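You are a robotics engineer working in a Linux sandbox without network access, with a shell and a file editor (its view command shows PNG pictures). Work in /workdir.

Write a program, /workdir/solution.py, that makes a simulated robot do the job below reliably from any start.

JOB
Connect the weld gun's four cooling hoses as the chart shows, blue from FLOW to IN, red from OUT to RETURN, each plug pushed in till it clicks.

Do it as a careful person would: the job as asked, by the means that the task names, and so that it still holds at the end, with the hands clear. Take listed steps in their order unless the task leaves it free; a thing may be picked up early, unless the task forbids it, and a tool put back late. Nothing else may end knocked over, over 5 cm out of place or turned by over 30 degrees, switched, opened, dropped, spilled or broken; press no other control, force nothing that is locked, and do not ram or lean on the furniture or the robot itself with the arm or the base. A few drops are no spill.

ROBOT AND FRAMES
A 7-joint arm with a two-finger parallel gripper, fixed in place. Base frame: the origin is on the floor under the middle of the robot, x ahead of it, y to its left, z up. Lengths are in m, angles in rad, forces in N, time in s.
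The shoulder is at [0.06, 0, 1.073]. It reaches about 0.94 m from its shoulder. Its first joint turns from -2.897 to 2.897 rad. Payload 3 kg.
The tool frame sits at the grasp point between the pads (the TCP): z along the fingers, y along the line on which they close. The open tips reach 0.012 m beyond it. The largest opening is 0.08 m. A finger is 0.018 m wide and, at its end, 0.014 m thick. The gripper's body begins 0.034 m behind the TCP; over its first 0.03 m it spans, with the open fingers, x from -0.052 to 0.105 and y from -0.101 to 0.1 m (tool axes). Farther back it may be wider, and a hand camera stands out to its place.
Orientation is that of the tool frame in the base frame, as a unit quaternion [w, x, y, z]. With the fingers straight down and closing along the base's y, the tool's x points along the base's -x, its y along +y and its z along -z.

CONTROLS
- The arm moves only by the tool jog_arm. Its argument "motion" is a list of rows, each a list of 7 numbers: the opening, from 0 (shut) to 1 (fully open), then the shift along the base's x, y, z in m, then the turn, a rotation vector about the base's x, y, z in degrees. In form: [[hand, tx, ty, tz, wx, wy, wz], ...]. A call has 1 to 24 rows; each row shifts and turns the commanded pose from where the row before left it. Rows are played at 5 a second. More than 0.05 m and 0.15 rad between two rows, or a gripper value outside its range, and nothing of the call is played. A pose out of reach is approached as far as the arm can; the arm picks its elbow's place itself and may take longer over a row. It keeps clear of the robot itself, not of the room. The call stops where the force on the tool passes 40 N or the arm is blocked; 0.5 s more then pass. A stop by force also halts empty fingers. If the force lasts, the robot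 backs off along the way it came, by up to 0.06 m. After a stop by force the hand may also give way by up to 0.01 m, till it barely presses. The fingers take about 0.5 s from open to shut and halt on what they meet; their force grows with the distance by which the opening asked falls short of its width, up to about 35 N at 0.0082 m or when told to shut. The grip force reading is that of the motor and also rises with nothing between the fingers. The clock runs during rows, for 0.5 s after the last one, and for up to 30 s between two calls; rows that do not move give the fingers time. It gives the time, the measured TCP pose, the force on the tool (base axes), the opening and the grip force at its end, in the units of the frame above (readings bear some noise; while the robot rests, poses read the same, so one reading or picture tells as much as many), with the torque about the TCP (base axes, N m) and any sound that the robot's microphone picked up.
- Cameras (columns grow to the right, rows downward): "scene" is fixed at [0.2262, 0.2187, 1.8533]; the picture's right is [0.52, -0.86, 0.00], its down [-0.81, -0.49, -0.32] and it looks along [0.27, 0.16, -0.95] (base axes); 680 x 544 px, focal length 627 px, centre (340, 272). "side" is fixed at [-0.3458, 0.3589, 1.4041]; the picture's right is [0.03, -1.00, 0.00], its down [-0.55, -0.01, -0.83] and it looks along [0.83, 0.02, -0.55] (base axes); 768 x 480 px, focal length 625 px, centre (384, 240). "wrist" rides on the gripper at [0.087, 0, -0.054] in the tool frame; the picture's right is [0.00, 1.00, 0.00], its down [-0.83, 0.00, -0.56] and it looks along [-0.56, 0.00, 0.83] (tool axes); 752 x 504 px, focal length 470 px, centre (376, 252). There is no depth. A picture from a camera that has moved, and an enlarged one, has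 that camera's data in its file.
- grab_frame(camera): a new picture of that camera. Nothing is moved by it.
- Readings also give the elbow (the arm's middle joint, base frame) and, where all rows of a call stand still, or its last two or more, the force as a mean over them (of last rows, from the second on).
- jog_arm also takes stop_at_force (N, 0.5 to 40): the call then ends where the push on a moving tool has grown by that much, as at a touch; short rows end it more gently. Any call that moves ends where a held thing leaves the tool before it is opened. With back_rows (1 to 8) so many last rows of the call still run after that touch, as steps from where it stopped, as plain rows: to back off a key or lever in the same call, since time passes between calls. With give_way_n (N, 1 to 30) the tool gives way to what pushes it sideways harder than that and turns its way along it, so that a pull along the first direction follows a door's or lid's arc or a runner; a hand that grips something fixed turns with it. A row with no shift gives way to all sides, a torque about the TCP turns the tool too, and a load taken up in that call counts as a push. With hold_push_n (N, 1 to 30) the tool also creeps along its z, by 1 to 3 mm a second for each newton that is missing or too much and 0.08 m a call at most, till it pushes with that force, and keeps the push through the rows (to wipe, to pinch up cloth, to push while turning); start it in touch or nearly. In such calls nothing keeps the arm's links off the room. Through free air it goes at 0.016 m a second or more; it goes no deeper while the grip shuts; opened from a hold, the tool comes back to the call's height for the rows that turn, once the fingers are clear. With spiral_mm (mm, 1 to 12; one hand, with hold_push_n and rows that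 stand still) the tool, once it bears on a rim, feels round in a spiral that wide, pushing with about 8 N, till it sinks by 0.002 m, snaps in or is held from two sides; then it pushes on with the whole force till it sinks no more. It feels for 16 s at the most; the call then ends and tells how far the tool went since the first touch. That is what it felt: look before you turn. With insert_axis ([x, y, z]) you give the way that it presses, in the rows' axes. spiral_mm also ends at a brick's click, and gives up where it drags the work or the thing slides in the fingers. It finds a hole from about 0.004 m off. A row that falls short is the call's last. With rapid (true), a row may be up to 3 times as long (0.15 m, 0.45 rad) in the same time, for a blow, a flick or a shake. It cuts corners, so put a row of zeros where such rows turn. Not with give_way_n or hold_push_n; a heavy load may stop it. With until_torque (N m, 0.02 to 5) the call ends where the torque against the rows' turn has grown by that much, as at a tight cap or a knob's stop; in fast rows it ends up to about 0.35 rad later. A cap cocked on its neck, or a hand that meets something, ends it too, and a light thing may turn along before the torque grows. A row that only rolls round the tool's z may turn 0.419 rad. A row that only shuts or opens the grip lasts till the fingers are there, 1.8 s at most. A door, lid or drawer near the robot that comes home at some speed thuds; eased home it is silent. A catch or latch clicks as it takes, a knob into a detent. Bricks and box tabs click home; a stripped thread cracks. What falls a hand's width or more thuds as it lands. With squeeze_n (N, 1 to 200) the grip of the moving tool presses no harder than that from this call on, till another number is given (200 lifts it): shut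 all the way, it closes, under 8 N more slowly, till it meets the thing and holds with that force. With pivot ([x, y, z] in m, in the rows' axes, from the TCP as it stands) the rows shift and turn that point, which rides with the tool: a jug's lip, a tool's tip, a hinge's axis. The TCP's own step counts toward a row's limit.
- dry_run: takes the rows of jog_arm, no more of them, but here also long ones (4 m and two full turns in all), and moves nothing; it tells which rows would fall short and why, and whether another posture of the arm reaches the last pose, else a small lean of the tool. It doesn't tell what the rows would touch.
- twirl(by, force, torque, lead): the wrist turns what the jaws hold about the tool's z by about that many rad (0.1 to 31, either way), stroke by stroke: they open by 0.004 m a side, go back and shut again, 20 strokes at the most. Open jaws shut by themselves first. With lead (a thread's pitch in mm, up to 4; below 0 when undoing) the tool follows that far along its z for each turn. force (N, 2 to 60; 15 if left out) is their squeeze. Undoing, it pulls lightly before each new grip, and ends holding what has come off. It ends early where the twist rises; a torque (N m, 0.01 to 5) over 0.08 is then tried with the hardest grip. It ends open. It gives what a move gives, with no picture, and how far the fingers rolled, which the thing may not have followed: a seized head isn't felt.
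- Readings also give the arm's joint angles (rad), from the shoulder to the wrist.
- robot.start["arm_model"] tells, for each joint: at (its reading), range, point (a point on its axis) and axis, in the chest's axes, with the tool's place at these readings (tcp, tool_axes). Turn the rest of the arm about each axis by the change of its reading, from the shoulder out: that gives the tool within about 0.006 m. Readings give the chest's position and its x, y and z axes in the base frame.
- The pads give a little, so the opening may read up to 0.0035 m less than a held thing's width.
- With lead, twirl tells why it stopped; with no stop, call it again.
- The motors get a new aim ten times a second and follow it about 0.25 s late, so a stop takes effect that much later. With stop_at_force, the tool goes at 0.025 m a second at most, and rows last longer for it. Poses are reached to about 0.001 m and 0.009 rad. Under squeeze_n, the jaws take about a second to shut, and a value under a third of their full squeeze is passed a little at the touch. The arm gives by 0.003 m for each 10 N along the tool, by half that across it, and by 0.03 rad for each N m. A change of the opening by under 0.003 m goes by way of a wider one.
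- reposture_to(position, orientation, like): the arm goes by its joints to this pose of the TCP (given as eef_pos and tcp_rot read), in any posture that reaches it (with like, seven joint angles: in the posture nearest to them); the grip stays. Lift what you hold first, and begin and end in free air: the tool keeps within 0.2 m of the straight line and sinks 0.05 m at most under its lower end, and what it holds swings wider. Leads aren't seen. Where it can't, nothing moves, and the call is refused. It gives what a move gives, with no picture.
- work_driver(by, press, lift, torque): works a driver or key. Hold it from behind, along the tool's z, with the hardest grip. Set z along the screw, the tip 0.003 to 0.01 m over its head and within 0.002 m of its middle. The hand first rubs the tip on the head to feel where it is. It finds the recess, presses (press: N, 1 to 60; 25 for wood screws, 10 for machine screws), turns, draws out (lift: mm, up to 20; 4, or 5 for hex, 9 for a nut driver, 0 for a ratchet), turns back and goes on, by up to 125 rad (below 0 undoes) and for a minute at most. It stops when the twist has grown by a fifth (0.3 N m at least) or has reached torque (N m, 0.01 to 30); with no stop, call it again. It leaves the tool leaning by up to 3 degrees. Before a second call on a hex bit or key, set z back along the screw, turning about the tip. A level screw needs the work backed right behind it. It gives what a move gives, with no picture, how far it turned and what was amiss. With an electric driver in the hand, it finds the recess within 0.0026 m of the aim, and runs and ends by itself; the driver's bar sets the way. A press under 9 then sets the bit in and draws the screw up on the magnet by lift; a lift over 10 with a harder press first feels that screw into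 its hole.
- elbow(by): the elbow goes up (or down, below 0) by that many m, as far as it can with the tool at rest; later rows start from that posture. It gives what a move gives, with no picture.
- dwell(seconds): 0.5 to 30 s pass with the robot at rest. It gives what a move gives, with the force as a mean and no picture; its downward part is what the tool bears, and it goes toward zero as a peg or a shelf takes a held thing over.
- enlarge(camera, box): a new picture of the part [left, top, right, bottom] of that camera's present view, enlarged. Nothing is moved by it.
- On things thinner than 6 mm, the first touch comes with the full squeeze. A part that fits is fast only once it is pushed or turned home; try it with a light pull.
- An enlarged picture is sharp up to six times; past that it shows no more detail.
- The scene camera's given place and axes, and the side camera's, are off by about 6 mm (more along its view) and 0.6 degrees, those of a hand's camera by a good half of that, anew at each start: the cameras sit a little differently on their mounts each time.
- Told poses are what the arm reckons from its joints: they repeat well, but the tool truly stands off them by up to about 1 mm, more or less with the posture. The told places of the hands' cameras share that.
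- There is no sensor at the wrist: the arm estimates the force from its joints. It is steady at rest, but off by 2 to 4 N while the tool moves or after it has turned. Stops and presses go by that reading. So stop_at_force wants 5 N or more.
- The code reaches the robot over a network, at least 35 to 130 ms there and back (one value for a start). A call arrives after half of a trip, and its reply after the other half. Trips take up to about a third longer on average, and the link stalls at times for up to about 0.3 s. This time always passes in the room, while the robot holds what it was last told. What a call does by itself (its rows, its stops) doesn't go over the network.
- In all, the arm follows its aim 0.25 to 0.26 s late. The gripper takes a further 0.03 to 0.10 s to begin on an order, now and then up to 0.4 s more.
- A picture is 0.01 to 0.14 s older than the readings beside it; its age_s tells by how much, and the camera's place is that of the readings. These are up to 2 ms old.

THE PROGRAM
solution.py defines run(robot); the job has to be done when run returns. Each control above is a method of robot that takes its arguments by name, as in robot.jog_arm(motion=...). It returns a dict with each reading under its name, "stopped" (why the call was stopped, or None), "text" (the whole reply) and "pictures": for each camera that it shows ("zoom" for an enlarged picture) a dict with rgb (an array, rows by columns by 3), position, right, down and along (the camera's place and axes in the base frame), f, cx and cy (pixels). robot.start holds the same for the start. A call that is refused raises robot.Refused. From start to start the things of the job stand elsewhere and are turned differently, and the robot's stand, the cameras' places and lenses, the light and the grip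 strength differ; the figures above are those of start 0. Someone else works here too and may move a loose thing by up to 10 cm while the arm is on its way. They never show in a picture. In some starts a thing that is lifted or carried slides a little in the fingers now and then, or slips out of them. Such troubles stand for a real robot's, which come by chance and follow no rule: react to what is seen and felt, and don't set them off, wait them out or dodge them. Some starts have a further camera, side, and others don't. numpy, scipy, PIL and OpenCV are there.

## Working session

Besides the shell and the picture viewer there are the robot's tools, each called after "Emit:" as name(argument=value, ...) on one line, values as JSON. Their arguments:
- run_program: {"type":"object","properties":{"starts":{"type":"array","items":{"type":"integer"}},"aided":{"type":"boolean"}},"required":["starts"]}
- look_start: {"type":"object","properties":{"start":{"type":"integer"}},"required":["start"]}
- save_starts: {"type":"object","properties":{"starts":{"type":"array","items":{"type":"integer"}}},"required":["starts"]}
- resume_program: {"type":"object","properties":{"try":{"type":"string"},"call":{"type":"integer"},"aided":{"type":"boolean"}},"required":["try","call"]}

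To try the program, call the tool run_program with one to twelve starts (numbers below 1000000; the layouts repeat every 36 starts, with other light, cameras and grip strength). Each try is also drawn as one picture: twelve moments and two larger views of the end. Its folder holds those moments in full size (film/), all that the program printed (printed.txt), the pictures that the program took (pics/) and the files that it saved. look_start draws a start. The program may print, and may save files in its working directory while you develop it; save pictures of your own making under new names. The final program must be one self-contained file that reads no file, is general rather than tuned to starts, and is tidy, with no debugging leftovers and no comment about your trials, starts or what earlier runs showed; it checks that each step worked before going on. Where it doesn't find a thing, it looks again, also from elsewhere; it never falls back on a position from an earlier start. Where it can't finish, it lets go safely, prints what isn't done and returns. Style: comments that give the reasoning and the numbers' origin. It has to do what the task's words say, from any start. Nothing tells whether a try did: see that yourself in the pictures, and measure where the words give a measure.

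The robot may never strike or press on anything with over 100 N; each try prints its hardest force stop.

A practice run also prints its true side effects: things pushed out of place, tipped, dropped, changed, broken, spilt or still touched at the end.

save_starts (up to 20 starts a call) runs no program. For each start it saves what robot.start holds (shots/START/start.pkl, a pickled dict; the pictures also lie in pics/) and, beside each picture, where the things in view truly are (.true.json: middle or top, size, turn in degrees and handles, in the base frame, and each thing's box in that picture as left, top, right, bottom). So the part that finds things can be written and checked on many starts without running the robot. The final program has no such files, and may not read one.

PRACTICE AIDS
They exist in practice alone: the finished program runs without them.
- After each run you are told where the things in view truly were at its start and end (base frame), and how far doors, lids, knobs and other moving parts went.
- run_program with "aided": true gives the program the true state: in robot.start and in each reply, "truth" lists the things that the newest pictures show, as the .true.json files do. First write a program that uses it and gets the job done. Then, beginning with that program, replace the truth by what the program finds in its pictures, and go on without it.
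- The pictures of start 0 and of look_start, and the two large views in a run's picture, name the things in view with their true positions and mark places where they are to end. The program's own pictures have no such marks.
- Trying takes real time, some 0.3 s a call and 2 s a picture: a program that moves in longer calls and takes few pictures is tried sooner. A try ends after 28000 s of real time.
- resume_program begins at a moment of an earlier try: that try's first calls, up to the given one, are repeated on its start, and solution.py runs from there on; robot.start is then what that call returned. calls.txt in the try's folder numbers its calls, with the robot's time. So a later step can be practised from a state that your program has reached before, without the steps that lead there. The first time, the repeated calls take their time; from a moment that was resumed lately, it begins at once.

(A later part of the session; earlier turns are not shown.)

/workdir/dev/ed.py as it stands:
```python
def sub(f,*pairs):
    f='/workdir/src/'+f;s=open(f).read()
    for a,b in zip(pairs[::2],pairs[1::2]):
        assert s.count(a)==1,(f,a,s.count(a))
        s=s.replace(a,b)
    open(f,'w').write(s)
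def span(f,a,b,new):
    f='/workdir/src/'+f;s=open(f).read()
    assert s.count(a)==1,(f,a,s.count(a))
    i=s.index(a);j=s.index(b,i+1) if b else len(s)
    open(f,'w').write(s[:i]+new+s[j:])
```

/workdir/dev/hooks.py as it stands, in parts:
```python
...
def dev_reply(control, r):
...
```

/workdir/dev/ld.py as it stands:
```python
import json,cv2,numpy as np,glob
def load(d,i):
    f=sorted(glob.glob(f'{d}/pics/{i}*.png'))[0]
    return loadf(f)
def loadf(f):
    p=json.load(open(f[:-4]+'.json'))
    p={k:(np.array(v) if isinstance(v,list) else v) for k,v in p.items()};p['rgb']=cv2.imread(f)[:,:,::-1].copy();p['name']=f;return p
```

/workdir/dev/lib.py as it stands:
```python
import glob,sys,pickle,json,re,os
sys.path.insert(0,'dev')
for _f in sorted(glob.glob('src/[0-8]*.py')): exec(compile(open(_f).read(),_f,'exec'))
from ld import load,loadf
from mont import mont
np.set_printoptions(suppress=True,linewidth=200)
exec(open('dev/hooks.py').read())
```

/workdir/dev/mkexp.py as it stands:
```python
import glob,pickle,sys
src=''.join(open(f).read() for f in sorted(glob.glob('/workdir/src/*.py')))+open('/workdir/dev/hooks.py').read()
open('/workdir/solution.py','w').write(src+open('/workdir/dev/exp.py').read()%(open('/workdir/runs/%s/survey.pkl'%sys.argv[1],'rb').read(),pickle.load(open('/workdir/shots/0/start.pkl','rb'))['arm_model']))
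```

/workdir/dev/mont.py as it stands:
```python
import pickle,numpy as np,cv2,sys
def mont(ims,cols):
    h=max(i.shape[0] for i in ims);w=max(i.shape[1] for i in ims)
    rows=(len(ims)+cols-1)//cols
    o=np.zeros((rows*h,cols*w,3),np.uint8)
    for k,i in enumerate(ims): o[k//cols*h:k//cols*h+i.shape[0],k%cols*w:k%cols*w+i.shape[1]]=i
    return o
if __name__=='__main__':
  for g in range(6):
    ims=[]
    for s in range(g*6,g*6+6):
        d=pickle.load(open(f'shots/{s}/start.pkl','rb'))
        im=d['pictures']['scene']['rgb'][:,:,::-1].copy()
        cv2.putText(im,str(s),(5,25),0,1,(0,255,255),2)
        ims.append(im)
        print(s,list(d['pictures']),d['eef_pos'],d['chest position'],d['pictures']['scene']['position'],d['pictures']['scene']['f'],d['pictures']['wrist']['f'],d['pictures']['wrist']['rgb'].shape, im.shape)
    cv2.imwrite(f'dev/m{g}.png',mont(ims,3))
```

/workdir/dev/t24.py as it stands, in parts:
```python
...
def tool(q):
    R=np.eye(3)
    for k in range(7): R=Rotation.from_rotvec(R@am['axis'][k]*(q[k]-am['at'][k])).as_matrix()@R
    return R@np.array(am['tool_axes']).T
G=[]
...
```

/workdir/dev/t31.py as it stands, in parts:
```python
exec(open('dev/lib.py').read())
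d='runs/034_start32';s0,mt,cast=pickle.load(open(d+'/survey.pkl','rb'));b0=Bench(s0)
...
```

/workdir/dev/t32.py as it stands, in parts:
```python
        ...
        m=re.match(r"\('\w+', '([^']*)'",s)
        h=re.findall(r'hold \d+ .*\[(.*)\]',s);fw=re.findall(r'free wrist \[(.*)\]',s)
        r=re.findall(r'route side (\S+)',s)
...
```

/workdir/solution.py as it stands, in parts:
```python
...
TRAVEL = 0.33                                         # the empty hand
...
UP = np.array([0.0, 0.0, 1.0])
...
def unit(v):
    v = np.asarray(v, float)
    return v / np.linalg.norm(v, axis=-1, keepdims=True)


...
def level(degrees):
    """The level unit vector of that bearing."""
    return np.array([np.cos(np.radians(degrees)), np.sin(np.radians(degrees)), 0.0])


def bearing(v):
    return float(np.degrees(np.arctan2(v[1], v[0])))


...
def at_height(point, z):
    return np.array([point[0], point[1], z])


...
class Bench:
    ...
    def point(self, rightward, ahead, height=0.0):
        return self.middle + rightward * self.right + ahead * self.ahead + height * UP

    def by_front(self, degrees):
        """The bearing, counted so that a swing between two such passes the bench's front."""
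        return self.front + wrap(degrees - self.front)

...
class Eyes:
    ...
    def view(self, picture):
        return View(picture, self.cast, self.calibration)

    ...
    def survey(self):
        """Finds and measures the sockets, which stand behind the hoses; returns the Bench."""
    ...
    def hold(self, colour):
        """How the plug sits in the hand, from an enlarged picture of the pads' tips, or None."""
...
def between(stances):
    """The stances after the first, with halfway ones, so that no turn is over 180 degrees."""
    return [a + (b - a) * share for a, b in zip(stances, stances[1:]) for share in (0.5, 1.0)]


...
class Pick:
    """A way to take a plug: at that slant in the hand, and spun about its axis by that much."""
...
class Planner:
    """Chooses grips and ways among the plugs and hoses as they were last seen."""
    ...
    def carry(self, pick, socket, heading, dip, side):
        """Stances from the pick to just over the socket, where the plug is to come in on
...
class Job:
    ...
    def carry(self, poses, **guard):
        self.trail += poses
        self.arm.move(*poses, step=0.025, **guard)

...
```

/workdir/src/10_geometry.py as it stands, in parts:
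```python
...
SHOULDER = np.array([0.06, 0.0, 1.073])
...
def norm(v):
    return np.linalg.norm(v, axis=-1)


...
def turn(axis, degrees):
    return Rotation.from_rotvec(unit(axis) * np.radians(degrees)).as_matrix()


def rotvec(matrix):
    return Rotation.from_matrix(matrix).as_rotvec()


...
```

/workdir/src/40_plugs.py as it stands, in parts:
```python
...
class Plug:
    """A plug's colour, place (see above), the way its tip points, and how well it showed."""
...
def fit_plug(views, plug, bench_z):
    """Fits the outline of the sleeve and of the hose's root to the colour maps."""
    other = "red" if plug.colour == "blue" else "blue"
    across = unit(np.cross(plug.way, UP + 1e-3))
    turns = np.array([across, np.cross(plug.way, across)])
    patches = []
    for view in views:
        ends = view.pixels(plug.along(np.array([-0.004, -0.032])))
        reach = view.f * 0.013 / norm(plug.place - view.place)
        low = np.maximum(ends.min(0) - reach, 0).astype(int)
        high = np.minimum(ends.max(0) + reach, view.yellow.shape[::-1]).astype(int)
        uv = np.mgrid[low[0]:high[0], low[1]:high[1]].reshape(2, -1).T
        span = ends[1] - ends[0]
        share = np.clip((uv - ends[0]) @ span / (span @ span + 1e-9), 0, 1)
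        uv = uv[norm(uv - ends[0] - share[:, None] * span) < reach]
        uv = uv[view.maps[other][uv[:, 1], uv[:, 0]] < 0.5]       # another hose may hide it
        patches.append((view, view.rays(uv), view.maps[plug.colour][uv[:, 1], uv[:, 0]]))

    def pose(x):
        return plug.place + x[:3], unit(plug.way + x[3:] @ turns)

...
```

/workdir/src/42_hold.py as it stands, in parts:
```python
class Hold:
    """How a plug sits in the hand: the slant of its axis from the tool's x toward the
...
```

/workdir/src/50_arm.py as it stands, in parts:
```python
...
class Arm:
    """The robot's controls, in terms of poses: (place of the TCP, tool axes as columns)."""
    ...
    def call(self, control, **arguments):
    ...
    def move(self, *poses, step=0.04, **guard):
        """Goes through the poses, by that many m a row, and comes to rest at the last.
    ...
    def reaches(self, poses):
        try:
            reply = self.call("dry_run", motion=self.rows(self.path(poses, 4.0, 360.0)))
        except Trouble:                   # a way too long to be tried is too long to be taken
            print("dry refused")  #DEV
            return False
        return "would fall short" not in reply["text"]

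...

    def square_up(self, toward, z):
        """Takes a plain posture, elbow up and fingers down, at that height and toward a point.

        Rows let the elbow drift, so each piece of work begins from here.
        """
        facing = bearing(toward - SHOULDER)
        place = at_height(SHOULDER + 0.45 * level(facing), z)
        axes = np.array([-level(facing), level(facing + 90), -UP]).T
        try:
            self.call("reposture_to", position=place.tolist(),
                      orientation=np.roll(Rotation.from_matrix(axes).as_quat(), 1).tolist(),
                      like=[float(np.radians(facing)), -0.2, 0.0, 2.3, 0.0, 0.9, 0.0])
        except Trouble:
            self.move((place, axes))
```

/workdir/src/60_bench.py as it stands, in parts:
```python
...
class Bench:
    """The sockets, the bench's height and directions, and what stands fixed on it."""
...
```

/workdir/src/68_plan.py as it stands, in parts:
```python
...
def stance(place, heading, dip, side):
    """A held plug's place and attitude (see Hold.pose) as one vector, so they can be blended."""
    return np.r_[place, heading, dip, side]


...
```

Emit:
resume_program(try="035_start40", call=81)

```text
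start 40: the program ran to its end; ended at 142 s after 5 calls; force stops 0; side effects: cool red hose a is still touched; picture: runs/036_start40/film.png
truly, at the start (base frame, m): blue hose middle [0.343, 0.449, 0.744]; blue hose plug middle [0.226, 0.587, 0.748], turned -139.0 degrees; blue hose plug middle [0.459, 0.31, 0.748], turned -139.0 degrees; red hose middle [0.305, 0.595, 0.744]; red hose plug middle [0.18, 0.725, 0.748], turned -135.0 degrees; red hose plug middle [0.43, 0.463, 0.748], turned -135.0 degrees; blue hose middle [0.741, 0.271, 0.744]; blue hose plug middle [0.601, 0.384, 0.748], turned -135.0 degrees; blue hose plug middle [0.854, 0.126, 0.748], turned -135.0 degrees; red hose middle [0.632, 0.308, 0.744]; red hose plug middle [0.495, 0.426, 0.748], turned -130.0 degrees; red hose plug middle [0.768, 0.188, 0.748], turned -130.0 degrees
truly, at the end (base frame, m): blue hose middle [0.343, 0.449, 0.744]; blue hose plug middle [0.226, 0.587, 0.748], turned -139.0 degrees; blue hose plug middle [0.459, 0.31, 0.748], turned -139.0 degrees; red hose middle [0.305, 0.595, 0.744]; red hose plug middle [0.18, 0.725, 0.748], turned -135.0 degrees; red hose plug middle [0.43, 0.463, 0.748], turned -135.0 degrees; blue hose middle [0.741, 0.271, 0.744]; blue hose plug middle [0.601, 0.384, 0.748], turned -135.0 degrees; blue hose plug middle [0.854, 0.126, 0.748], turned -135.0 degrees; red hose middle [0.693, 0.467, 0.918]; red hose plug middle [0.651, 0.53, 0.843], turned -154.0 degrees; red hose plug middle [0.745, 0.386, 0.815], turned 103.0 degrees; hose chart middle [0.79, 0.703, 0.873], turned -33.0 degrees
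[0.822, 1.148, 0.227, 1.031, 1.703, -0.574, -1.522] 136.8 [[-2.86234, 2.86234], [-1.72788, 1.72788], [-2.86234, 2.86234], [0.10472, 3.03687], [-2.86234, 2.86234], [-0.57596, 3.12414], [-3.64774, 2.07694]]
[ 0.33 -0.06 -0.63 -0.05  0.63  0.26 -0.14] [ 0.99  1.12 -0.09  1.    2.02 -0.45 -1.59] [0.925, 1.148, 0.026, 0.988, 1.957, -0.501, -1.623] 137.9 [0.6459, 0.5278, 0.8563] [-2.5, 3.2, -0.5] None 0.0146
[-0.24 -0.03  0.5   0.14 -0.72 -0.16  0.36] [ 1.05  1.16 -0.22  0.92  2.32 -0.42 -1.8 ] [0.986, 1.166, -0.106, 0.941, 2.171, -0.466, -1.744] 139.1 [0.6453, 0.5285, 0.8558] [-2.6, 3.1, -1.2] None 0.0146
[-0.17 -0.06  0.42  0.16 -0.74 -0.09  0.45] [ 1.07  1.2  -0.32  0.86  2.54 -0.42 -1.97] [1.026, 1.183, -0.213, 0.901, 2.363, -0.447, -1.862] 140.2 [0.6448, 0.5285, 0.8555] [-2.6, 3.7, 0.0] None 0.0146
[-0.13 -0.07  0.39  0.15 -0.75 -0.05  0.48] [ 1.09  1.22 -0.41  0.82  2.74 -0.42 -2.1 ] [1.054, 1.201, -0.302, 0.869, 2.532, -0.436, -1.969] 141.2 [0.6449, 0.5287, 0.855] [-1.2, 0.9, 0.1] None 0.0146
[-0.11 -0.07  0.39  0.13 -0.76 -0.03  0.49] [ 1.11  1.24 -0.5   0.8   2.91 -0.42 -2.21] [1.054, 1.201, -0.302, 0.869, 2.531, -0.436, -1.969] 142.3 [0.6449, 0.5287, 0.8552] [-2.6, 1.3, -0.1] None 0.0146
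time: 142.3
eef_pos: [0.6449, 0.5287, 0.8552]
tcp_rot: [0.422, -0.157, 0.89, 0.074]
force: [-2.6, 1.3, -0.1]
moment: [-0.04, -0.35, -0.11]
width: 0.0146
gripper_force: 41.7
joint angles: [1.054, 1.201, -0.302, 0.869, 2.531, -0.436, -1.969]
elbow: [0.2411, 0.269, 1.1139]
chest position: [0.0, -0.0001, 1.073]
chest axes: [[1.0, 0.0, 0.0], [0.0, 1.0, 0.0], [0.0, 0.0, 1.0]]
```

```bash
cd /workdir && python3 - <<'E'
exec(open('/workdir/dev/ed.py').read())
sub('40_plugs.py','''        low = np.maximum(ends.min(0) - reach, 0).astype(int)
        high = np.minimum(ends.max(0) + reach, view.yellow.shape[::-1]).astype(int)
''','''        low, high = np.clip([ends.min(0) - reach, ends.max(0) + reach], 0, view.yellow.shape[::-1]).astype(int)
''')
sub('50_arm.py','def square_up(self, toward, z):','def square_up(self, toward, z, lean=0.0):',
 'like=[float(np.radians(facing)), -0.2, 0.0, 2.3','like=[float(np.radians(facing) - lean), -0.2, float(lean), 2.3')
E
cat > dev/ghost.py <<'E'

def run(robot):
    job=Job(robot);b=job.bench=job.eyes.survey();arm=job.arm;S=b.sockets;B=b.front+90
    cases=[('RETURN 1','transformer OUT',-45,-65),('RETURN 1','transformer OUT',-45,-80),('RETURN 2','gun OUT',-130,-115),('RETURN 2','gun OUT',-130,-90),('gun IN','FLOW 2',-35,-85),
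      ('transformer OUT','RETURN 1',-130,-110),('FLOW 1','transformer IN',-120,-60),
      ('FLOW 2',(.05,180),150,-95),('FLOW 2',(.4,0),150,-95),('FLOW 1',(-.05,0),40,-55),('RETURN 1',(-.05,0),40,-80),('RETURN 1',(-.4,180),40,-80),('transformer IN',(-.05,0),60,-60)]
    for so,o,aim,side in cases:
        if isinstance(o,str):
            p=Plug('red',at_height(S[o]+.22*level(B+aim),b.z+.03),unit(level(B+aim)-UP));p.mate=Plug('red',S[o],-UP,o);head=b.by_front(bearing(S[so]-S[o]))
        else:
            p=Plug('red',b.point(o[0],-.2,.008),level(B+o[1]));head=b.by_front(B+aim)
        pl=Planner(arm,b,[p]);pick=Pick(b,p,42.,0);sg=np.sign(head-b.front);out=[]
        for lean in (0,.6,1.2):
            arm.square_up(b.point(0,-.08),b.z+TRAVEL,lean*sg);j0=arm.reading['joint angles'][2];arm.opening=0.0
            st=pl.carry(pick,so,head,55,B+side);P=[*pick.way_in,pick.hold.pose(pick.lifted)];Q=[*map(pick.hold.pose,between(st))]
            if not arm.reaches(P+Q): out.append('X '+re.search(r'\(row \d+: ([^(;]*)',arm.reading['text'])[1]);continue
            arm.move(*P);j1=arm.reading['joint angles']
            try: arm.move(*Q,step=.025)
            except Trouble: out.append('T')
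            j=arm.reading['joint angles'];out.append('%.1f>%.1f>%.1f,%.1f,%.2f'%(j0,j1[2],j[2],j[4],j[5]))
            with contextlib.suppress(Trouble): arm.move((at_height(arm.place-.1*b.ahead,b.z+TRAVEL),arm.axes))
        print(so[:1]+so[-3:],o[:1],side,' | '.join(out))
E
cat src/*.py dev/hooks.py dev/ghost.py > solution.py
```

```text
(no output)
```

Emit:
run_program(starts=[4,12])

```text
start 4: the program ran to its end; ended at 696 s after 257 calls; force stops 0; side effects: none; picture: runs/037_start4/film.png
truly, at the start (base frame, m): blue hose middle [0.343, 0.449, 0.744]; blue hose plug middle [0.226, 0.587, 0.748], turned -139.0 degrees; blue hose plug middle [0.459, 0.31, 0.748], turned -139.0 degrees; red hose middle [0.305, 0.595, 0.744]; red hose plug middle [0.18, 0.725, 0.748], turned -135.0 degrees; red hose plug middle [0.43, 0.463, 0.748], turned -135.0 degrees; blue hose middle [0.741, 0.271, 0.744]; blue hose plug middle [0.601, 0.384, 0.748], turned -135.0 degrees; blue hose plug middle [0.854, 0.126, 0.748], turned -135.0 degrees; red hose middle [0.632, 0.308, 0.744]; red hose plug middle [0.495, 0.426, 0.748], turned -130.0 degrees; red hose plug middle [0.768, 0.188, 0.748], turned -130.0 degrees
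truly, at the end (base frame, m): blue hose middle [0.343, 0.449, 0.744]; blue hose plug middle [0.226, 0.587, 0.748], turned -139.0 degrees; blue hose plug middle [0.459, 0.31, 0.748], turned -139.0 degrees; red hose middle [0.305, 0.595, 0.744]; red hose plug middle [0.18, 0.725, 0.748], turned -135.0 degrees; red hose plug middle [0.43, 0.463, 0.748], turned -135.0 degrees; blue hose middle [0.741, 0.271, 0.744]; blue hose plug middle [0.601, 0.384, 0.748], turned -135.0 degrees; blue hose plug middle [0.854, 0.126, 0.748], turned -135.0 degrees; red hose middle [0.632, 0.308, 0.744]; red hose plug middle [0.495, 0.426, 0.748], turned -130.0 degrees; red hose plug middle [0.768, 0.188, 0.748], turned -130.0 degrees
      call 16 22.0 elbow  {'out of reach, approached as far as the arm can': 'row 1'} [-1.7, 2.4, 2.5] [0.5708, 0.3189, 1.0146]
 survey [0.6018 0.5319 0.7405] -135.0 [ 1.1  0.3 -1.4  5.4  0.6 -0.2 -0.  -0.1  0.2 -0.2  0.4  0.2  0.2] 10 [-0.03 -0.01]
RN 1 t -65 0.0>0.0>0.6,-0.5,-0.08 | 0.5>0.4>0.7,-1.1,0.02 | 0.8>0.7>0.1,-2.4,-0.56
RN 1 t -80 0.0>0.0>0.1,-0.7,-0.26 | 0.5>0.4>0.1,-1.7,-0.19 | 0.8>0.7>0.2,-1.6,-0.13
RN 2 g -115 0.0>0.0>-0.6,0.4,-0.10 | -0.5>-0.4>-0.7,1.0,-0.02 | -0.9>-0.7>-0.7,1.1,0.00
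RN 2 g -90 0.0>0.0>0.3,0.7,-0.27 | -0.5>-0.4>0.1,1.8,-0.10 | -0.9>-0.7>-0.3,1.9,0.11
g IN F -85 0.0>-0.1>-0.2,1.8,0.27 | 0.5>0.2>0.5,-0.4,-0.21 | 0.8>0.6>0.4,-0.6,-0.23
tOUT R -110 0.0>0.1>-0.8,-0.8,0.08 | -0.5>-0.3>-0.9,0.0,0.01 | -0.9>-0.6>-0.9,0.5,0.04
FW 1 t -60 0.0>0.2>0.7,-0.5,-0.17 | 0.5>0.6>0.7,-0.9,-0.13 | 0.8>2.3>2.7,1.9,0.54
FW 2 (0.05,) -95 0.0>-0.1>-0.2,2.5,0.01 | -0.5>-0.5>-0.5,2.3,0.12 | -0.9>-0.8>-0.9,2.2,0.35
FW 2 (0.4,) -95 0.0>-0.3>-0.2,2.6,0.00 | -0.5>-0.7>-0.3,2.5,0.03 | -0.9>-0.8>-0.5,2.3,0.12
FW 1 (-0.05,) -55 0.0>0.1>0.8,-0.3,-0.08 | 0.5>0.6>0.9,-1.0,0.01 | 0.8>0.8>0.1,-1.9,-0.55
RN 1 (-0.05,) -80 0.0>0.1>0.8,-1.9,0.21 | 0.5>0.5>0.6,-1.8,0.06 | 0.8>0.8>0.8,-1.9,0.20
RN 1 (-0.4,) -80 2.1>0.8>0.4,-1.7,-0.04 | 0.5>0.7>0.4,-1.8,-0.05 | 0.8>0.8>0.4,-1.8,-0.04
t IN (-0.05,) -60 0.0>0.1>0.9,-1.5,0.19 | 0.5>0.5>0.7,-1.3,0.07 | 0.8>0.8>0.9,-1.5,0.18

start 12: the program crashed; ended at 201 s after 85 calls; force stops 0; side effects: none; picture: runs/037_start12/film.png
truly, at the start (base frame, m): blue hose middle [0.223, 0.368, 0.744]; blue hose plug middle [0.094, 0.495, 0.748], turned -134.0 degrees; blue hose plug middle [0.351, 0.24, 0.748], turned -134.0 degrees; red hose middle [0.392, 0.374, 0.744]; red hose plug middle [0.27, 0.508, 0.748], turned -135.0 degrees; red hose plug middle [0.502, 0.228, 0.748], turned -146.0 degrees; blue hose middle [0.577, 0.184, 0.744]; blue hose plug middle [0.472, 0.332, 0.748], turned -147.0 degrees; blue hose plug middle [0.69, 0.042, 0.748], turned -140.0 degrees; red hose middle [0.681, 0.035, 0.744]; red hose plug middle [0.526, 0.13, 0.748], turned -119.0 degrees; red hose plug middle [0.839, -0.051, 0.748], turned -119.0 degrees
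truly, at the end (base frame, m): blue hose middle [0.223, 0.368, 0.744]; blue hose plug middle [0.094, 0.495, 0.748], turned -134.0 degrees; blue hose plug middle [0.351, 0.24, 0.748], turned -134.0 degrees; red hose middle [0.392, 0.374, 0.744]; red hose plug middle [0.27, 0.508, 0.748], turned -135.0 degrees; red hose plug middle [0.502, 0.228, 0.748], turned -146.0 degrees; blue hose middle [0.577, 0.184, 0.744]; blue hose plug middle [0.472, 0.332, 0.748], turned -147.0 degrees; blue hose plug middle [0.69, 0.042, 0.748], turned -140.0 degrees; red hose middle [0.681, 0.035, 0.744]; red hose plug middle [0.526, 0.13, 0.748], turned -119.0 degrees; red hose plug middle [0.839, -0.051, 0.748], turned -119.0 degrees; hose chart middle [0.734, 0.492, 0.873], turned -33.0 degrees
s end (1 is at the shoulder); short by 0.013 m and 0.105 rad)'} [-1.7, 2.7, -1.5] [0.5034, 0.2687, 1.0691]
      call 83 200.5 jog_arm  {'out of reach, approached as far as the arm can': 'row 1 (row 1: joint 5, 6 at its end (1 is at the shoulder); short by 0.012 m and 0.105 rad)'} [-1.2, 2.7, -1.7] [0.5038, 0.2685, 1.0681]
      call 84 201.3 jog_arm  {'out of reach, approached as far as the arm can': 'row 1 (row 1: joint 5, 6 at its end (1 is at the shoulder); short by 0.012 m and 0.105 rad)'} [-1.1, 3.1, -0.7] [0.5025, 0.268, 1.0672]
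Traceback (most recent call last):
  File "solution.py", line 624, in call
    reply = getattr(self.robot, control)(**arguments)
Refused: it found no way there; nothing moved

The above exception was the direct cause of the following exception:

Traceback (most recent call last):
  File "solution.py", line 725, in square_up
    self.call("reposture_to", position=place.tolist(),
    ~~~~~~~~~^^^^^^^^^^^^^^^^^^^^^^^^^^^^^^^^^^^^^^^^^
  File "solution.py", line 626, in call
    raise Trouble("%s was refused: %s" % (control, refusal)) from refusal
<run_path>.Trouble: reposture_to was refused: it found no way there; nothing moved

During handling of the above exception, another exception occurred:

Traceback (most recent call last):
  File "solution.py", line 1514, in run
    arm.square_up(b.point(0,-.08),b.z+TRAVEL,lean*sg);j0=arm.reading['joint angles'][2];arm.opening=0.0
    ~~~~~~~~~~~~~^^^^^^^^^^^^^^^^^^^^^^^^^^^^^^^^^^^^
  File "solution.py", line 729, in square_up
    self.move((place, axes))
    ~~~~~~~~~^^^^^^^^^^^^^^^
  File "solution.py", line 672, in move
    raise OutOfReach("the arm couldn't follow its way")
<run_path>.OutOfReach: the arm couldn't follow its way
```

```bash
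cd /workdir && cut -c1-200 runs/037_start12/printed.txt | head -14; sed -n 70,84p runs/037_start12/calls.txt; grep -l 'refused' runs/0[23]*/log.txt | head; grep -h -i refus runs/03*/calls.txt | head
```

```text
      call 29 45.7 elbow  {'out of reach, approached as far as the arm can': 'row 1'} [1.5, 2.3, -2.5] [0.4108, 0.4299, 1.0101]
 survey [0.5672 0.355  0.7408] -135.0 [ 0.7 -5.5  2.  -4.8  4.6 -5.5 -0.   0.3  0.3 -0.3 -0.2  0.3 -0.5] 7 [ 0.01 -0.01]
RN 1 t -65 0.0>-0.1>-0.9,2.1,0.82 | 0.4>0.3>1.1,-1.9,0.20 | 0.8>0.7>1.1,-1.9,0.18
RN 1 t -80 0.0>-0.1>-1.0,2.3,0.68 | 0.4>0.3>1.1,-2.3,0.34 | 0.9>0.7>1.1,-2.3,0.38
RN 2 g -115 0.0>0.0>-0.7,2.8,0.07 | -0.5>-0.5>-0.8,2.6,0.12 | -0.8>-0.7>-0.9,2.4,0.20
      call 80 198.1 jog_arm  {'out of reach, approached as far as the arm can': 'row 3 (row 3: joint 5, 6 at its end (1 is at the shoulder); short by 0.012 m and 0.105 rad)'} [-1.8, 3.2, -2.0] [0.5065
      call 81 198.9 jog_arm  {'out of reach, approached as far as the arm can': 'row 1 (row 1: joint 5, 6 at its end (1 is at the shoulder); short by 0.013 m and 0.105 rad)'} [-1.9, 3.6, -1.7] [0.5055
      call 82 199.7 jog_arm  {'out of reach, approached as far as the arm can': 'row 1 (row 1: joint 5, 6 at its end (1 is at the shoulder); short by 0.013 m and 0.105 rad)'} [-1.7, 2.7, -1.5] [0.5034
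      call 83 200.5 jog_arm  {'out of reach, approached as far as the arm can': 'row 1 (row 1: joint 5, 6 at its end (1 is at the shoulder); short by 0.012 m and 0.105 rad)'} [-1.2, 2.7, -1.7] [0.5038
      call 84 201.3 jog_arm  {'out of reach, approached as far as the arm can': 'row 1 (row 1: joint 5, 6 at its end (1 is at the shoulder); short by 0.012 m and 0.105 rad)'} [-1.1, 3.1, -0.7] [0.5025
Traceback (most recent call last):
  File "solution.py", line 624, in call
    reply = getattr(self.robot, control)(**arguments)
70 171.0 s reposture_to
71 171.1 s dry_run
72 174.1 s jog_arm
73 178.9 s jog_arm
74 181.0 s jog_arm
75 185.5 s reposture_to
76 185.6 s dry_run
77 188.7 s jog_arm
78 193.6 s jog_arm
79 195.8 s jog_arm
80 198.1 s jog_arm
81 198.9 s jog_arm
82 199.7 s jog_arm
83 200.5 s jog_arm
84 201.3 s jog_arm
```

```bash
cd /workdir && cat > dev/exp.py <<'E'

def run(robot):
    s,mt,cast=pickle.loads(%r)
    robot.start['arm_model']=%r
    b=Bench(s);arm=Arm(robot);arm.opening=0.0
    r0=dict(arm.reading);print(r0['joint angles'],r0['eef_pos'])
    facing=bearing(b.point(0,-.08)-SHOULDER)
    axes = np.array([-level(facing), level(facing + 90), -UP]).T
    q=np.roll(Rotation.from_matrix(axes).as_quat(), 1).tolist();L=[float(np.radians(facing)), -0.2, 0, 2.3, 0.0, 0.9, 0.0]
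    for rad,dz,like in ((.45,0,L),(.45,0,None),(.45,.1,L),(.45,-.05,L),(.55,0,L),(.55,.1,L),(.35,0,L),(.45,.2,L)):
        try:
            r=arm.call('reposture_to',position=at_height(SHOULDER+rad*level(facing),b.z+TRAVEL+dz).tolist(),orientation=q,**({'like':like} if like else {}))
            print(rad,dz,bool(like),r['joint angles'],r['time'])
        except Trouble as t:
            print(rad,dz,bool(like),t);continue
        try:
            r=arm.call('reposture_to',position=r0['eef_pos'],orientation=r0['tcp_rot'],like=r0['joint angles']);print('  back',r['joint angles'])
        except Trouble as t: print('  no way back');break
E
python3 dev/mkexp.py 037_start12
```

```text
(no output)
```

Emit:
resume_program(try="037_start12", call=79)

```text
start 12: the program ran to its end; ended at 247 s after 15 calls; force stops 0; side effects: none; picture: runs/038_start12/film.png
truly, at the start (base frame, m): blue hose middle [0.223, 0.368, 0.744]; blue hose plug middle [0.094, 0.495, 0.748], turned -134.0 degrees; blue hose plug middle [0.351, 0.24, 0.748], turned -134.0 degrees; red hose middle [0.392, 0.374, 0.744]; red hose plug middle [0.27, 0.508, 0.748], turned -135.0 degrees; red hose plug middle [0.502, 0.228, 0.748], turned -146.0 degrees; blue hose middle [0.577, 0.184, 0.744]; blue hose plug middle [0.472, 0.332, 0.748], turned -147.0 degrees; blue hose plug middle [0.69, 0.042, 0.748], turned -140.0 degrees; red hose middle [0.681, 0.035, 0.744]; red hose plug middle [0.526, 0.13, 0.748], turned -119.0 degrees; red hose plug middle [0.839, -0.051, 0.748], turned -119.0 degrees
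truly, at the end (base frame, m): blue hose middle [0.223, 0.368, 0.744]; blue hose plug middle [0.094, 0.495, 0.748], turned -134.0 degrees; blue hose plug middle [0.351, 0.24, 0.748], turned -134.0 degrees; red hose middle [0.392, 0.374, 0.744]; red hose plug middle [0.27, 0.508, 0.748], turned -135.0 degrees; red hose plug middle [0.502, 0.228, 0.748], turned -146.0 degrees; blue hose middle [0.577, 0.184, 0.744]; blue hose plug middle [0.472, 0.332, 0.748], turned -147.0 degrees; blue hose plug middle [0.69, 0.042, 0.748], turned -140.0 degrees; red hose middle [0.681, 0.035, 0.744]; red hose plug middle [0.526, 0.13, 0.748], turned -119.0 degrees; red hose plug middle [0.839, -0.051, 0.748], turned -119.0 degrees; hose chart middle [0.734, 0.492, 0.873], turned -33.0 degrees
[1.99, 0.063, -1.239, 2.183, 2.124, -0.293, -1.819] [0.5402, 0.28, 1.071]
0.45 0 True reposture_to was refused: it found no way there; nothing moved
0.45 0 False [0.133, -0.319, 0.428, 2.384, 0.147, 1.054, -0.119] 199.8
  back [1.806, 0.038, -1.035, 2.204, 2.011, -0.316, -1.71]
0.45 0.1 True [0.571, -0.347, 0.012, 2.183, 0.003, 1.306, -0.007] 207.1
  back [1.878, 0.044, -1.11, 2.199, 2.037, -0.312, -1.735]
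0.45 -0.05 True [0.511, -0.23, 0.072, 2.464, 0.019, 0.908, -0.017] 214.3
  back [1.855, 0.04, -1.089, 2.197, 2.044, -0.311, -1.747]
0.55 0 True [1.494, 0.009, -0.911, 2.065, 0.005, 1.068, -0.005] 221.6
  back [1.93, 0.04, -1.162, 2.208, 2.014, -0.305, -1.712]
0.55 0.1 True [0.752, -0.042, -0.164, 1.861, -0.005, 1.323, 0.002] 229.2
  back [1.714, 0.033, -0.941, 2.206, 1.998, -0.323, -1.698]
0.35 0 True [0.579, -0.621, 0.003, 2.663, 0.005, 1.103, 0.0] 236.7
  back [1.918, 0.04, -1.154, 2.201, 2.037, -0.305, -1.738]
0.45 0.2 True [0.572, -0.328, 0.01, 1.909, 0.003, 1.555, -0.003] 243.8
  back [1.88, 0.045, -1.115, 2.196, 2.051, -0.311, -1.751]
```

```bash
cd /workdir && cat > dev/t33.py <<'E'
exec(open('dev/lib.py').read())
st=pickle.load(open('shots/0/start.pkl','rb'));M=st['arm_model'];R=np.array(M['range'])
def fk(q):
    turned, shift = np.eye(3), np.array(st["chest position"], float)
    axes, points = [], []
    for axis, point, change in zip(M["axis"], M["point"], np.subtract(q, M["at"])):
        axes.append(turned @ axis);points.append(turned @ point + shift)
        step = turn(axes[-1], np.degrees(change))
        turned, shift = step @ turned, step @ (shift - points[-1]) + points[-1]
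    return turned@M['tcp']+shift,turned@np.array(M['tool_axes']).T,np.array(axes),np.array(points)
def proj(q,p,A):
    for _ in range(5):
        p1,A1,ax,pt=fk(q);J=np.c_[np.cross(ax,p1-pt),ax].T
        q=q+np.linalg.pinv(J)@np.r_[p-p1,rotvec(A@A1.T)]
    return q,np.linalg.svd(J)[2][-1]
if __name__=='__main__':
  for f in sorted(glob.glob('runs/03[045]*/log.txt')):
    for m in re.findall(r'free wrist \[(.*)\]',open(f).read()):
        q0=np.array(m.split(','),float);p,A,_,_=fk(q0);print(f[5:16],q0.round(2))
        for sg in (1,-1):
            q,n=proj(q0,p,A);n=n*sg;tr=[]
            for k in range(45):
                q,n1=proj(q+.1*n,p,A);n=n1*np.sign(n1@n);tr.append(q)
            tr=np.array(tr);mg=np.minimum(tr-R[:,0],R[:,1]-tr).min(1)
            ok=np.nonzero(mg>min(.3,mg.max()-1e-6))[0][0]
            dev=np.array([fk(q0+(tr[ok]-q0)*s)[0]-p for s in np.linspace(0,1,11)]);d=dev[norm(dev).argmax()]
            print('    margin',mg[::5].round(2),'to',tr[ok].round(1),'dev',(d*1000).round())
E
python3 dev/t33.py
```

```text
030_start17 [ 0.51  0.92  0.44  1.66  1.01 -0.57 -0.99]
    margin [0.03 0.13 0.19 0.21 0.22 0.22 0.2  0.15 0.05] to [ 1.1  0.9 -0.5  1.9 -0.  -0.4  0.5] dev [  2.  14. -13.]
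    margin [-0.02 -0.18 -0.35 -0.5  -0.62 -0.71 -0.75 -0.76 -0.75] to [ 0.5  0.9  0.5  1.6  1.  -0.6 -1. ] dev [-0.  0. -0.]
030_start22 [ 0.83  0.89  0.09  1.76  0.8  -0.53 -0.41]
    margin [ 0.06  0.12  0.16  0.17  0.16  0.14  0.07 -0.08 -0.4 ] to [ 1.3  1.  -0.6  1.9 -0.  -0.4  0.8] dev [  2.   6. -10.]
    margin [ 0.02 -0.09 -0.24 -0.39 -0.53 -0.65 -0.72 -0.75 -0.76] to [ 0.8  0.9  0.1  1.8  0.8 -0.6 -0.5] dev [-0.  0. -0.]
030_start23 [ 0.24  1.17  0.41  1.   -2.54 -0.57  1.7 ]
    margin [ 0.01 -0.13 -0.51 -0.88 -1.26 -1.62 -1.93 -2.21 -2.45] to [ 0.2  1.2  0.6  1.  -2.8 -0.6  1.9] dev [-2.  1. -1.]
    margin [-0.   -0.06 -0.17 -0.32 -0.48 -0.62 -0.73 -0.8  -0.83] to [ 0.3  1.2  0.4  1.  -2.5 -0.6  1.7] dev [-0.  0. -0.]
030_start23 [ 0.36  0.72  0.18  2.09 -0.16 -0.5  -0.08]
    margin [ 0.07  0.04 -0.01 -0.1  -0.24 -0.4  -0.56 -0.7  -0.8 ] to [ 0.4  0.7  0.1  2.1 -0.2 -0.5 -0. ] dev [ 0.  0. -0.]
    margin [ 0.08  0.08  0.05 -0.   -0.1  -0.25 -0.43 -0.59 -0.71] to [ 0.3  0.7  0.3  2.1 -0.  -0.5 -0.3] dev [ 0.  0. -0.]
030_start27 [ 0.85  0.71 -0.09  2.1   0.45 -0.52 -0.12]
    margin [ 0.06  0.09  0.09  0.07  0.02 -0.08 -0.24 -0.42 -0.58] to [ 1.2  0.8 -0.5  2.1  0.  -0.5  0.5] dev [ 1.  1. -4.]
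    margin [ 0.05 -0.02 -0.11 -0.25 -0.41 -0.58 -0.72 -0.83 -0.9 ] to [ 0.8  0.7 -0.   2.1  0.5 -0.5 -0.2] dev [-0.  0. -0.]
034_start32 [ 0.8   1.13 -0.22  1.04 -1.75 -0.53  1.58]
    margin [ 0.02 -0.12 -0.27 -0.4  -0.49 -0.55 -0.58 -0.58 -0.58] to [ 0.8  1.1 -0.3  1.1 -1.7 -0.6  1.6] dev [-0. -0. -0.]
    margin [ 0.07  0.14  0.02 -0.23 -0.48 -0.84 -1.22 -1.6  -1.93] to [ 0.6  1.2  0.1  0.9 -2.3 -0.4  1.9] dev [-8.  0. -8.]
034_start33 [ 0.36  0.72  0.35  2.13  0.18 -0.55 -0.38]
    margin [ 0.03  0.04  0.02 -0.03 -0.1  -0.22 -0.38 -0.54 -0.68] to [ 0.5  0.7  0.1  2.1  0.  -0.5 -0.1] dev [ 0.  0. -1.]
    margin [ 0.03 -0.01 -0.08 -0.2  -0.35 -0.52 -0.66 -0.77 -0.84] to [ 0.3  0.7  0.4  2.1  0.2 -0.6 -0.4] dev [-0.  0. -0.]
034_start35 [ 0.5   1.26  0.15  0.74 -2.35 -0.57  1.86]
    margin [ 0.01 -0.01 -0.33 -0.71 -1.1  -1.47 -1.83 -2.13 -2.4 ] to [ 0.4  1.3  0.4  0.7 -2.7 -0.6  2.1] dev [-3.  1. -2.]
    margin [-0.   -0.06 -0.17 -0.3  -0.41 -0.49 -0.53 -0.55 -0.55] to [ 0.5  1.3  0.1  0.8 -2.3 -0.6  1.8] dev [-0.  0. -0.]
035_start40 [ 0.82  1.15  0.23  1.03  1.7  -0.57 -1.52]
    margin [ 0.03  0.11  0.14 -0.02 -0.4  -0.79 -1.17 -1.54 -1.89] to [ 1.1  1.2 -0.4  0.9  2.6 -0.4 -2. ] dev [  2. -20. -18.]
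    margin [-0.02 -0.17 -0.31 -0.43 -0.52 -0.57 -0.59 -0.59 -0.56] to [ 0.8  1.2  0.3  1.   1.6 -0.6 -1.5] dev [-0. -0. -0.]
```

```bash
cd /workdir && python3 - <<'E'
exec(open('/workdir/dev/ed.py').read())
span('50_arm.py','    def square_up',None,'''    def square_up(self, toward, z, lean=0.0):
        """Takes a plain posture, fingers down, at that height or more and toward a point.

        Rows let the elbow drift, so each piece of work begins from here. The elbow is up, or
        leans to the right by that many rad. Where there is no way to one place, there mostly
        is to another near it.
        """
        facing = bearing(toward - SHOULDER)
        axes = np.array([-level(facing), level(facing + 90), -UP]).T
        for reach, rise in ((0.45, 0.0), (0.45, 0.1), (0.38, 0.05), (0.52, 0.1), (0.45, 0.2)):
            place = at_height(SHOULDER + reach * level(facing), z + rise)
            with contextlib.suppress(Trouble):
                self.call("reposture_to", position=place.tolist(),
                          orientation=np.roll(Rotation.from_matrix(axes).as_quat(), 1).tolist(),
                          like=[float(np.radians(facing) - lean), -0.2, float(lean), 2.3, 0.0, 0.9, 0.0])
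                return
            print("reposture refused")  #DEV
        with contextlib.suppress(OutOfReach):
            self.move((place, axes))


''')
E
cat > dev/t34.py <<'E'
__name__='x'
exec(open('dev/t33.py').read())
d='runs/034_start32';s0,mt,cast=pickle.load(open(d+'/survey.pkl','rb'));b0=Bench(s0)
rng=np.random.default_rng(0)
for u,v in ((.05,.8),(.15,.65)):
  s={n:p+u*b0.right+(v-.8)*b0.ahead for n,p in s0.items()};b=Bench(s)
  for so,side in (('RETURN 1',-65),('RETURN 1',-80),('RETURN 2',-115),('RETURN 2',-90),('FLOW 2',-95),('gun IN',-85),('transformer OUT',-110),('FLOW 1',-55)):
    p,A=Hold(40,.006).pose(stance(s[so],0,90,b.front+90+side));best={}
    for k in range(250):
        q=rng.uniform([-1,.5,-1.5,.8,-2.8,-.3,-3],[2.3,1.4,1.5,2,2.8,1,2])
        for _ in range(3): q,n=proj(q,p,A)
        if norm(fk(q)[0]-p)>1e-4 or q[1]<0: continue
        q=(q+np.pi)%(2*np.pi)-np.pi
        if q[6]>2.36:q[6]-=2*np.pi
        mg=np.minimum(q-R[:,0],R[:,1]-q).min();key=round(q[2]/.4)
        if mg>best.get(key,(0,))[0] and abs(key)<4 and q[1]>0: best[key]=(mg,q)
    print(v,so[-8:],side,*['%.1f:[%.2f %.1f %.1f]'%(best[k][1][2],best[k][0],best[k][1][4],best[k][1][5]) for k in sorted(best)])
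E
python3 dev/t34.py
```

```text
0.8 RETURN 1 -65 -0.6:[0.69 2.0 0.6] -0.2:[0.79 1.8 0.4] -0.0:[0.80 1.8 0.3] 0.2:[0.75 1.6 0.2] 0.6:[0.53 1.2 -0.0] 1.1:[0.24 -1.7 0.2]
0.8 RETURN 1 -80 -1.0:[0.40 2.3 0.6] -0.7:[0.62 2.2 0.4] -0.2:[0.74 2.1 0.2] -0.2:[0.69 2.1 0.1] 0.6:[0.58 -2.1 0.1] 0.7:[0.22 0.7 -0.4] 1.1:[0.25 -2.2 0.4]
0.8 RETURN 2 -115 -1.1:[0.13 -2.2 -0.4] -0.7:[0.48 1.4 -0.0] -0.6:[0.45 1.0 -0.1] -0.2:[0.14 2.3 -0.4] 0.5:[0.20 -2.0 0.5] 1.0:[0.39 -2.2 0.8]
0.8 RETURN 2 -90 -0.8:[0.55 2.2 0.4] -0.4:[0.70 2.1 0.1] -0.2:[0.62 2.2 0.0] 0.6:[0.51 -2.1 0.1] 0.7:[0.57 -2.1 0.2]
0.8 FLOW 2 -95 -1.1:[0.33 2.4 0.6] -0.9:[0.45 2.4 0.4] -0.6:[0.33 2.5 0.2] -0.1:[0.07 0.0 -0.5] 0.2:[0.06 0.3 -0.5] 0.9:[0.36 -2.4 0.4] 1.0:[0.45 -2.4 0.5]
0.8 gun IN -85 -1.2:[0.27 2.4 0.9] -0.7:[0.72 2.1 0.5] -0.2:[0.84 2.0 0.3] -0.2:[0.84 2.0 0.3] 0.3:[0.65 1.9 0.1] 0.6:[0.45 2.0 -0.1] 1.0:[0.33 -2.0 0.2]
0.8 rmer OUT -110 -1.0:[0.40 1.2 0.1] -0.9:[0.56 0.6 -0.0] -0.3:[0.02 2.3 -0.6] 0.5:[0.04 -1.9 0.7] 1.0:[0.18 -2.1 1.0] 1.2:[0.33 -2.3 1.2]
0.8 FLOW 1 -55 -1.1:[0.53 2.3 1.1] -0.6:[0.83 2.0 0.8] -0.2:[0.96 1.9 0.6] -0.1:[0.96 1.8 0.5] 0.2:[0.92 1.7 0.3] 0.6:[0.69 1.5 0.1] 1.1:[0.29 -1.5 0.2]
0.65 RETURN 1 -65 -1.1:[0.54 2.3 1.1] -0.7:[0.71 2.2 0.8] -0.4:[0.78 2.1 0.7] 0.2:[0.85 2.0 0.4] 0.4:[0.87 2.0 0.3] 0.6:[0.78 2.0 0.2] 1.0:[0.25 0.2 -0.3]
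0.65 RETURN 1 -80 -1.1:[0.40 2.5 0.9] -0.6:[0.46 2.4 0.6] -0.5:[0.46 2.4 0.5] -0.1:[0.42 2.4 0.4] 0.2:[0.33 2.5 0.3] 1.0:[0.25 -2.6 0.2] 1.1:[0.33 -2.4 0.4]
0.65 RETURN 2 -115 -1.0:[0.32 2.5 0.3] -0.9:[0.13 2.7 0.2] -0.3:[0.10 -2.8 0.2] -0.1:[0.21 -2.6 0.3] 1.3:[0.12 -2.6 1.1]
0.65 RETURN 2 -90 -1.1:[0.36 2.5 0.8] -0.8:[0.42 2.4 0.6] -0.6:[0.41 2.5 0.5] -0.2:[0.34 2.5 0.3] 0.2:[0.18 2.7 0.2] 0.9:[0.24 -2.6 0.3] 1.2:[0.25 -2.4 0.5]
0.65 FLOW 2 -95 -1.1:[0.29 2.6 0.7] -0.8:[0.25 2.6 0.6] -0.6:[0.21 2.7 0.5] -0.1:[0.10 2.8 0.4]
0.65 gun IN -85 -1.1:[0.53 2.3 1.0] -0.7:[0.69 2.2 0.7] -0.2:[0.76 2.1 0.5] 0.2:[0.79 2.1 0.4] 0.3:[0.79 2.1 0.3] 0.7:[0.70 2.1 0.1] 1.1:[0.18 0.6 -0.4]
0.65 rmer OUT -110 -1.0:[0.40 2.5 0.1] -0.9:[0.48 -2.4 0.1] -0.6:[0.18 -2.2 0.3] 1.2:[0.03 -2.4 1.1]
0.65 FLOW 1 -55 -1.1:[0.69 2.2 1.2] -0.7:[0.80 2.0 0.9] -0.4:[0.82 1.9 0.8] 0.1:[0.84 1.9 0.6] 0.3:[0.85 1.8 0.5] 0.6:[0.86 1.8 0.4] 1.1:[0.56 1.6 -0.0]
```

```bash
cd /workdir && python3 - <<'E'
s=open('dev/ghost.py').read()
s=s.replace("for lean in (0,.6,1.2):","for lean in (-.6,-1.1):").replace("lean*sg","lean")
s=s.replace("('transformer IN',(-.05,0),60,-60)]","('transformer IN',(-.05,0),60,-60),('transformer OUT',(-.4,180),130,-160),('transformer OUT',(-.05,0),130,-160),('gun OUT',(.4,0),50,-30),('gun OUT',(.05,180),50,-30),('transformer IN','FLOW 1',-140,-160)]")
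s=s.replace("out.append('%.1f>%.1f>%.1f,%.1f,%.2f'%(j0,j1[2],j[2],j[4],j[5]))","R=np.array(robot.start['arm_model']['range']);out.append('%.1f>%.1f,%.1f,%.1f m%.2f'%(j1[2],j[2],j[4],j[5],np.minimum(j-R[:,0],R[:,1]-j).min()))")
s=s.replace("def run(robot):","def dev_reply(*a): pass\ndef run(robot):")
open('dev/ghost.py','w').write(s)
E
cat src/*.py dev/hooks.py dev/ghost.py > solution.py
```

```text
(no output)
```

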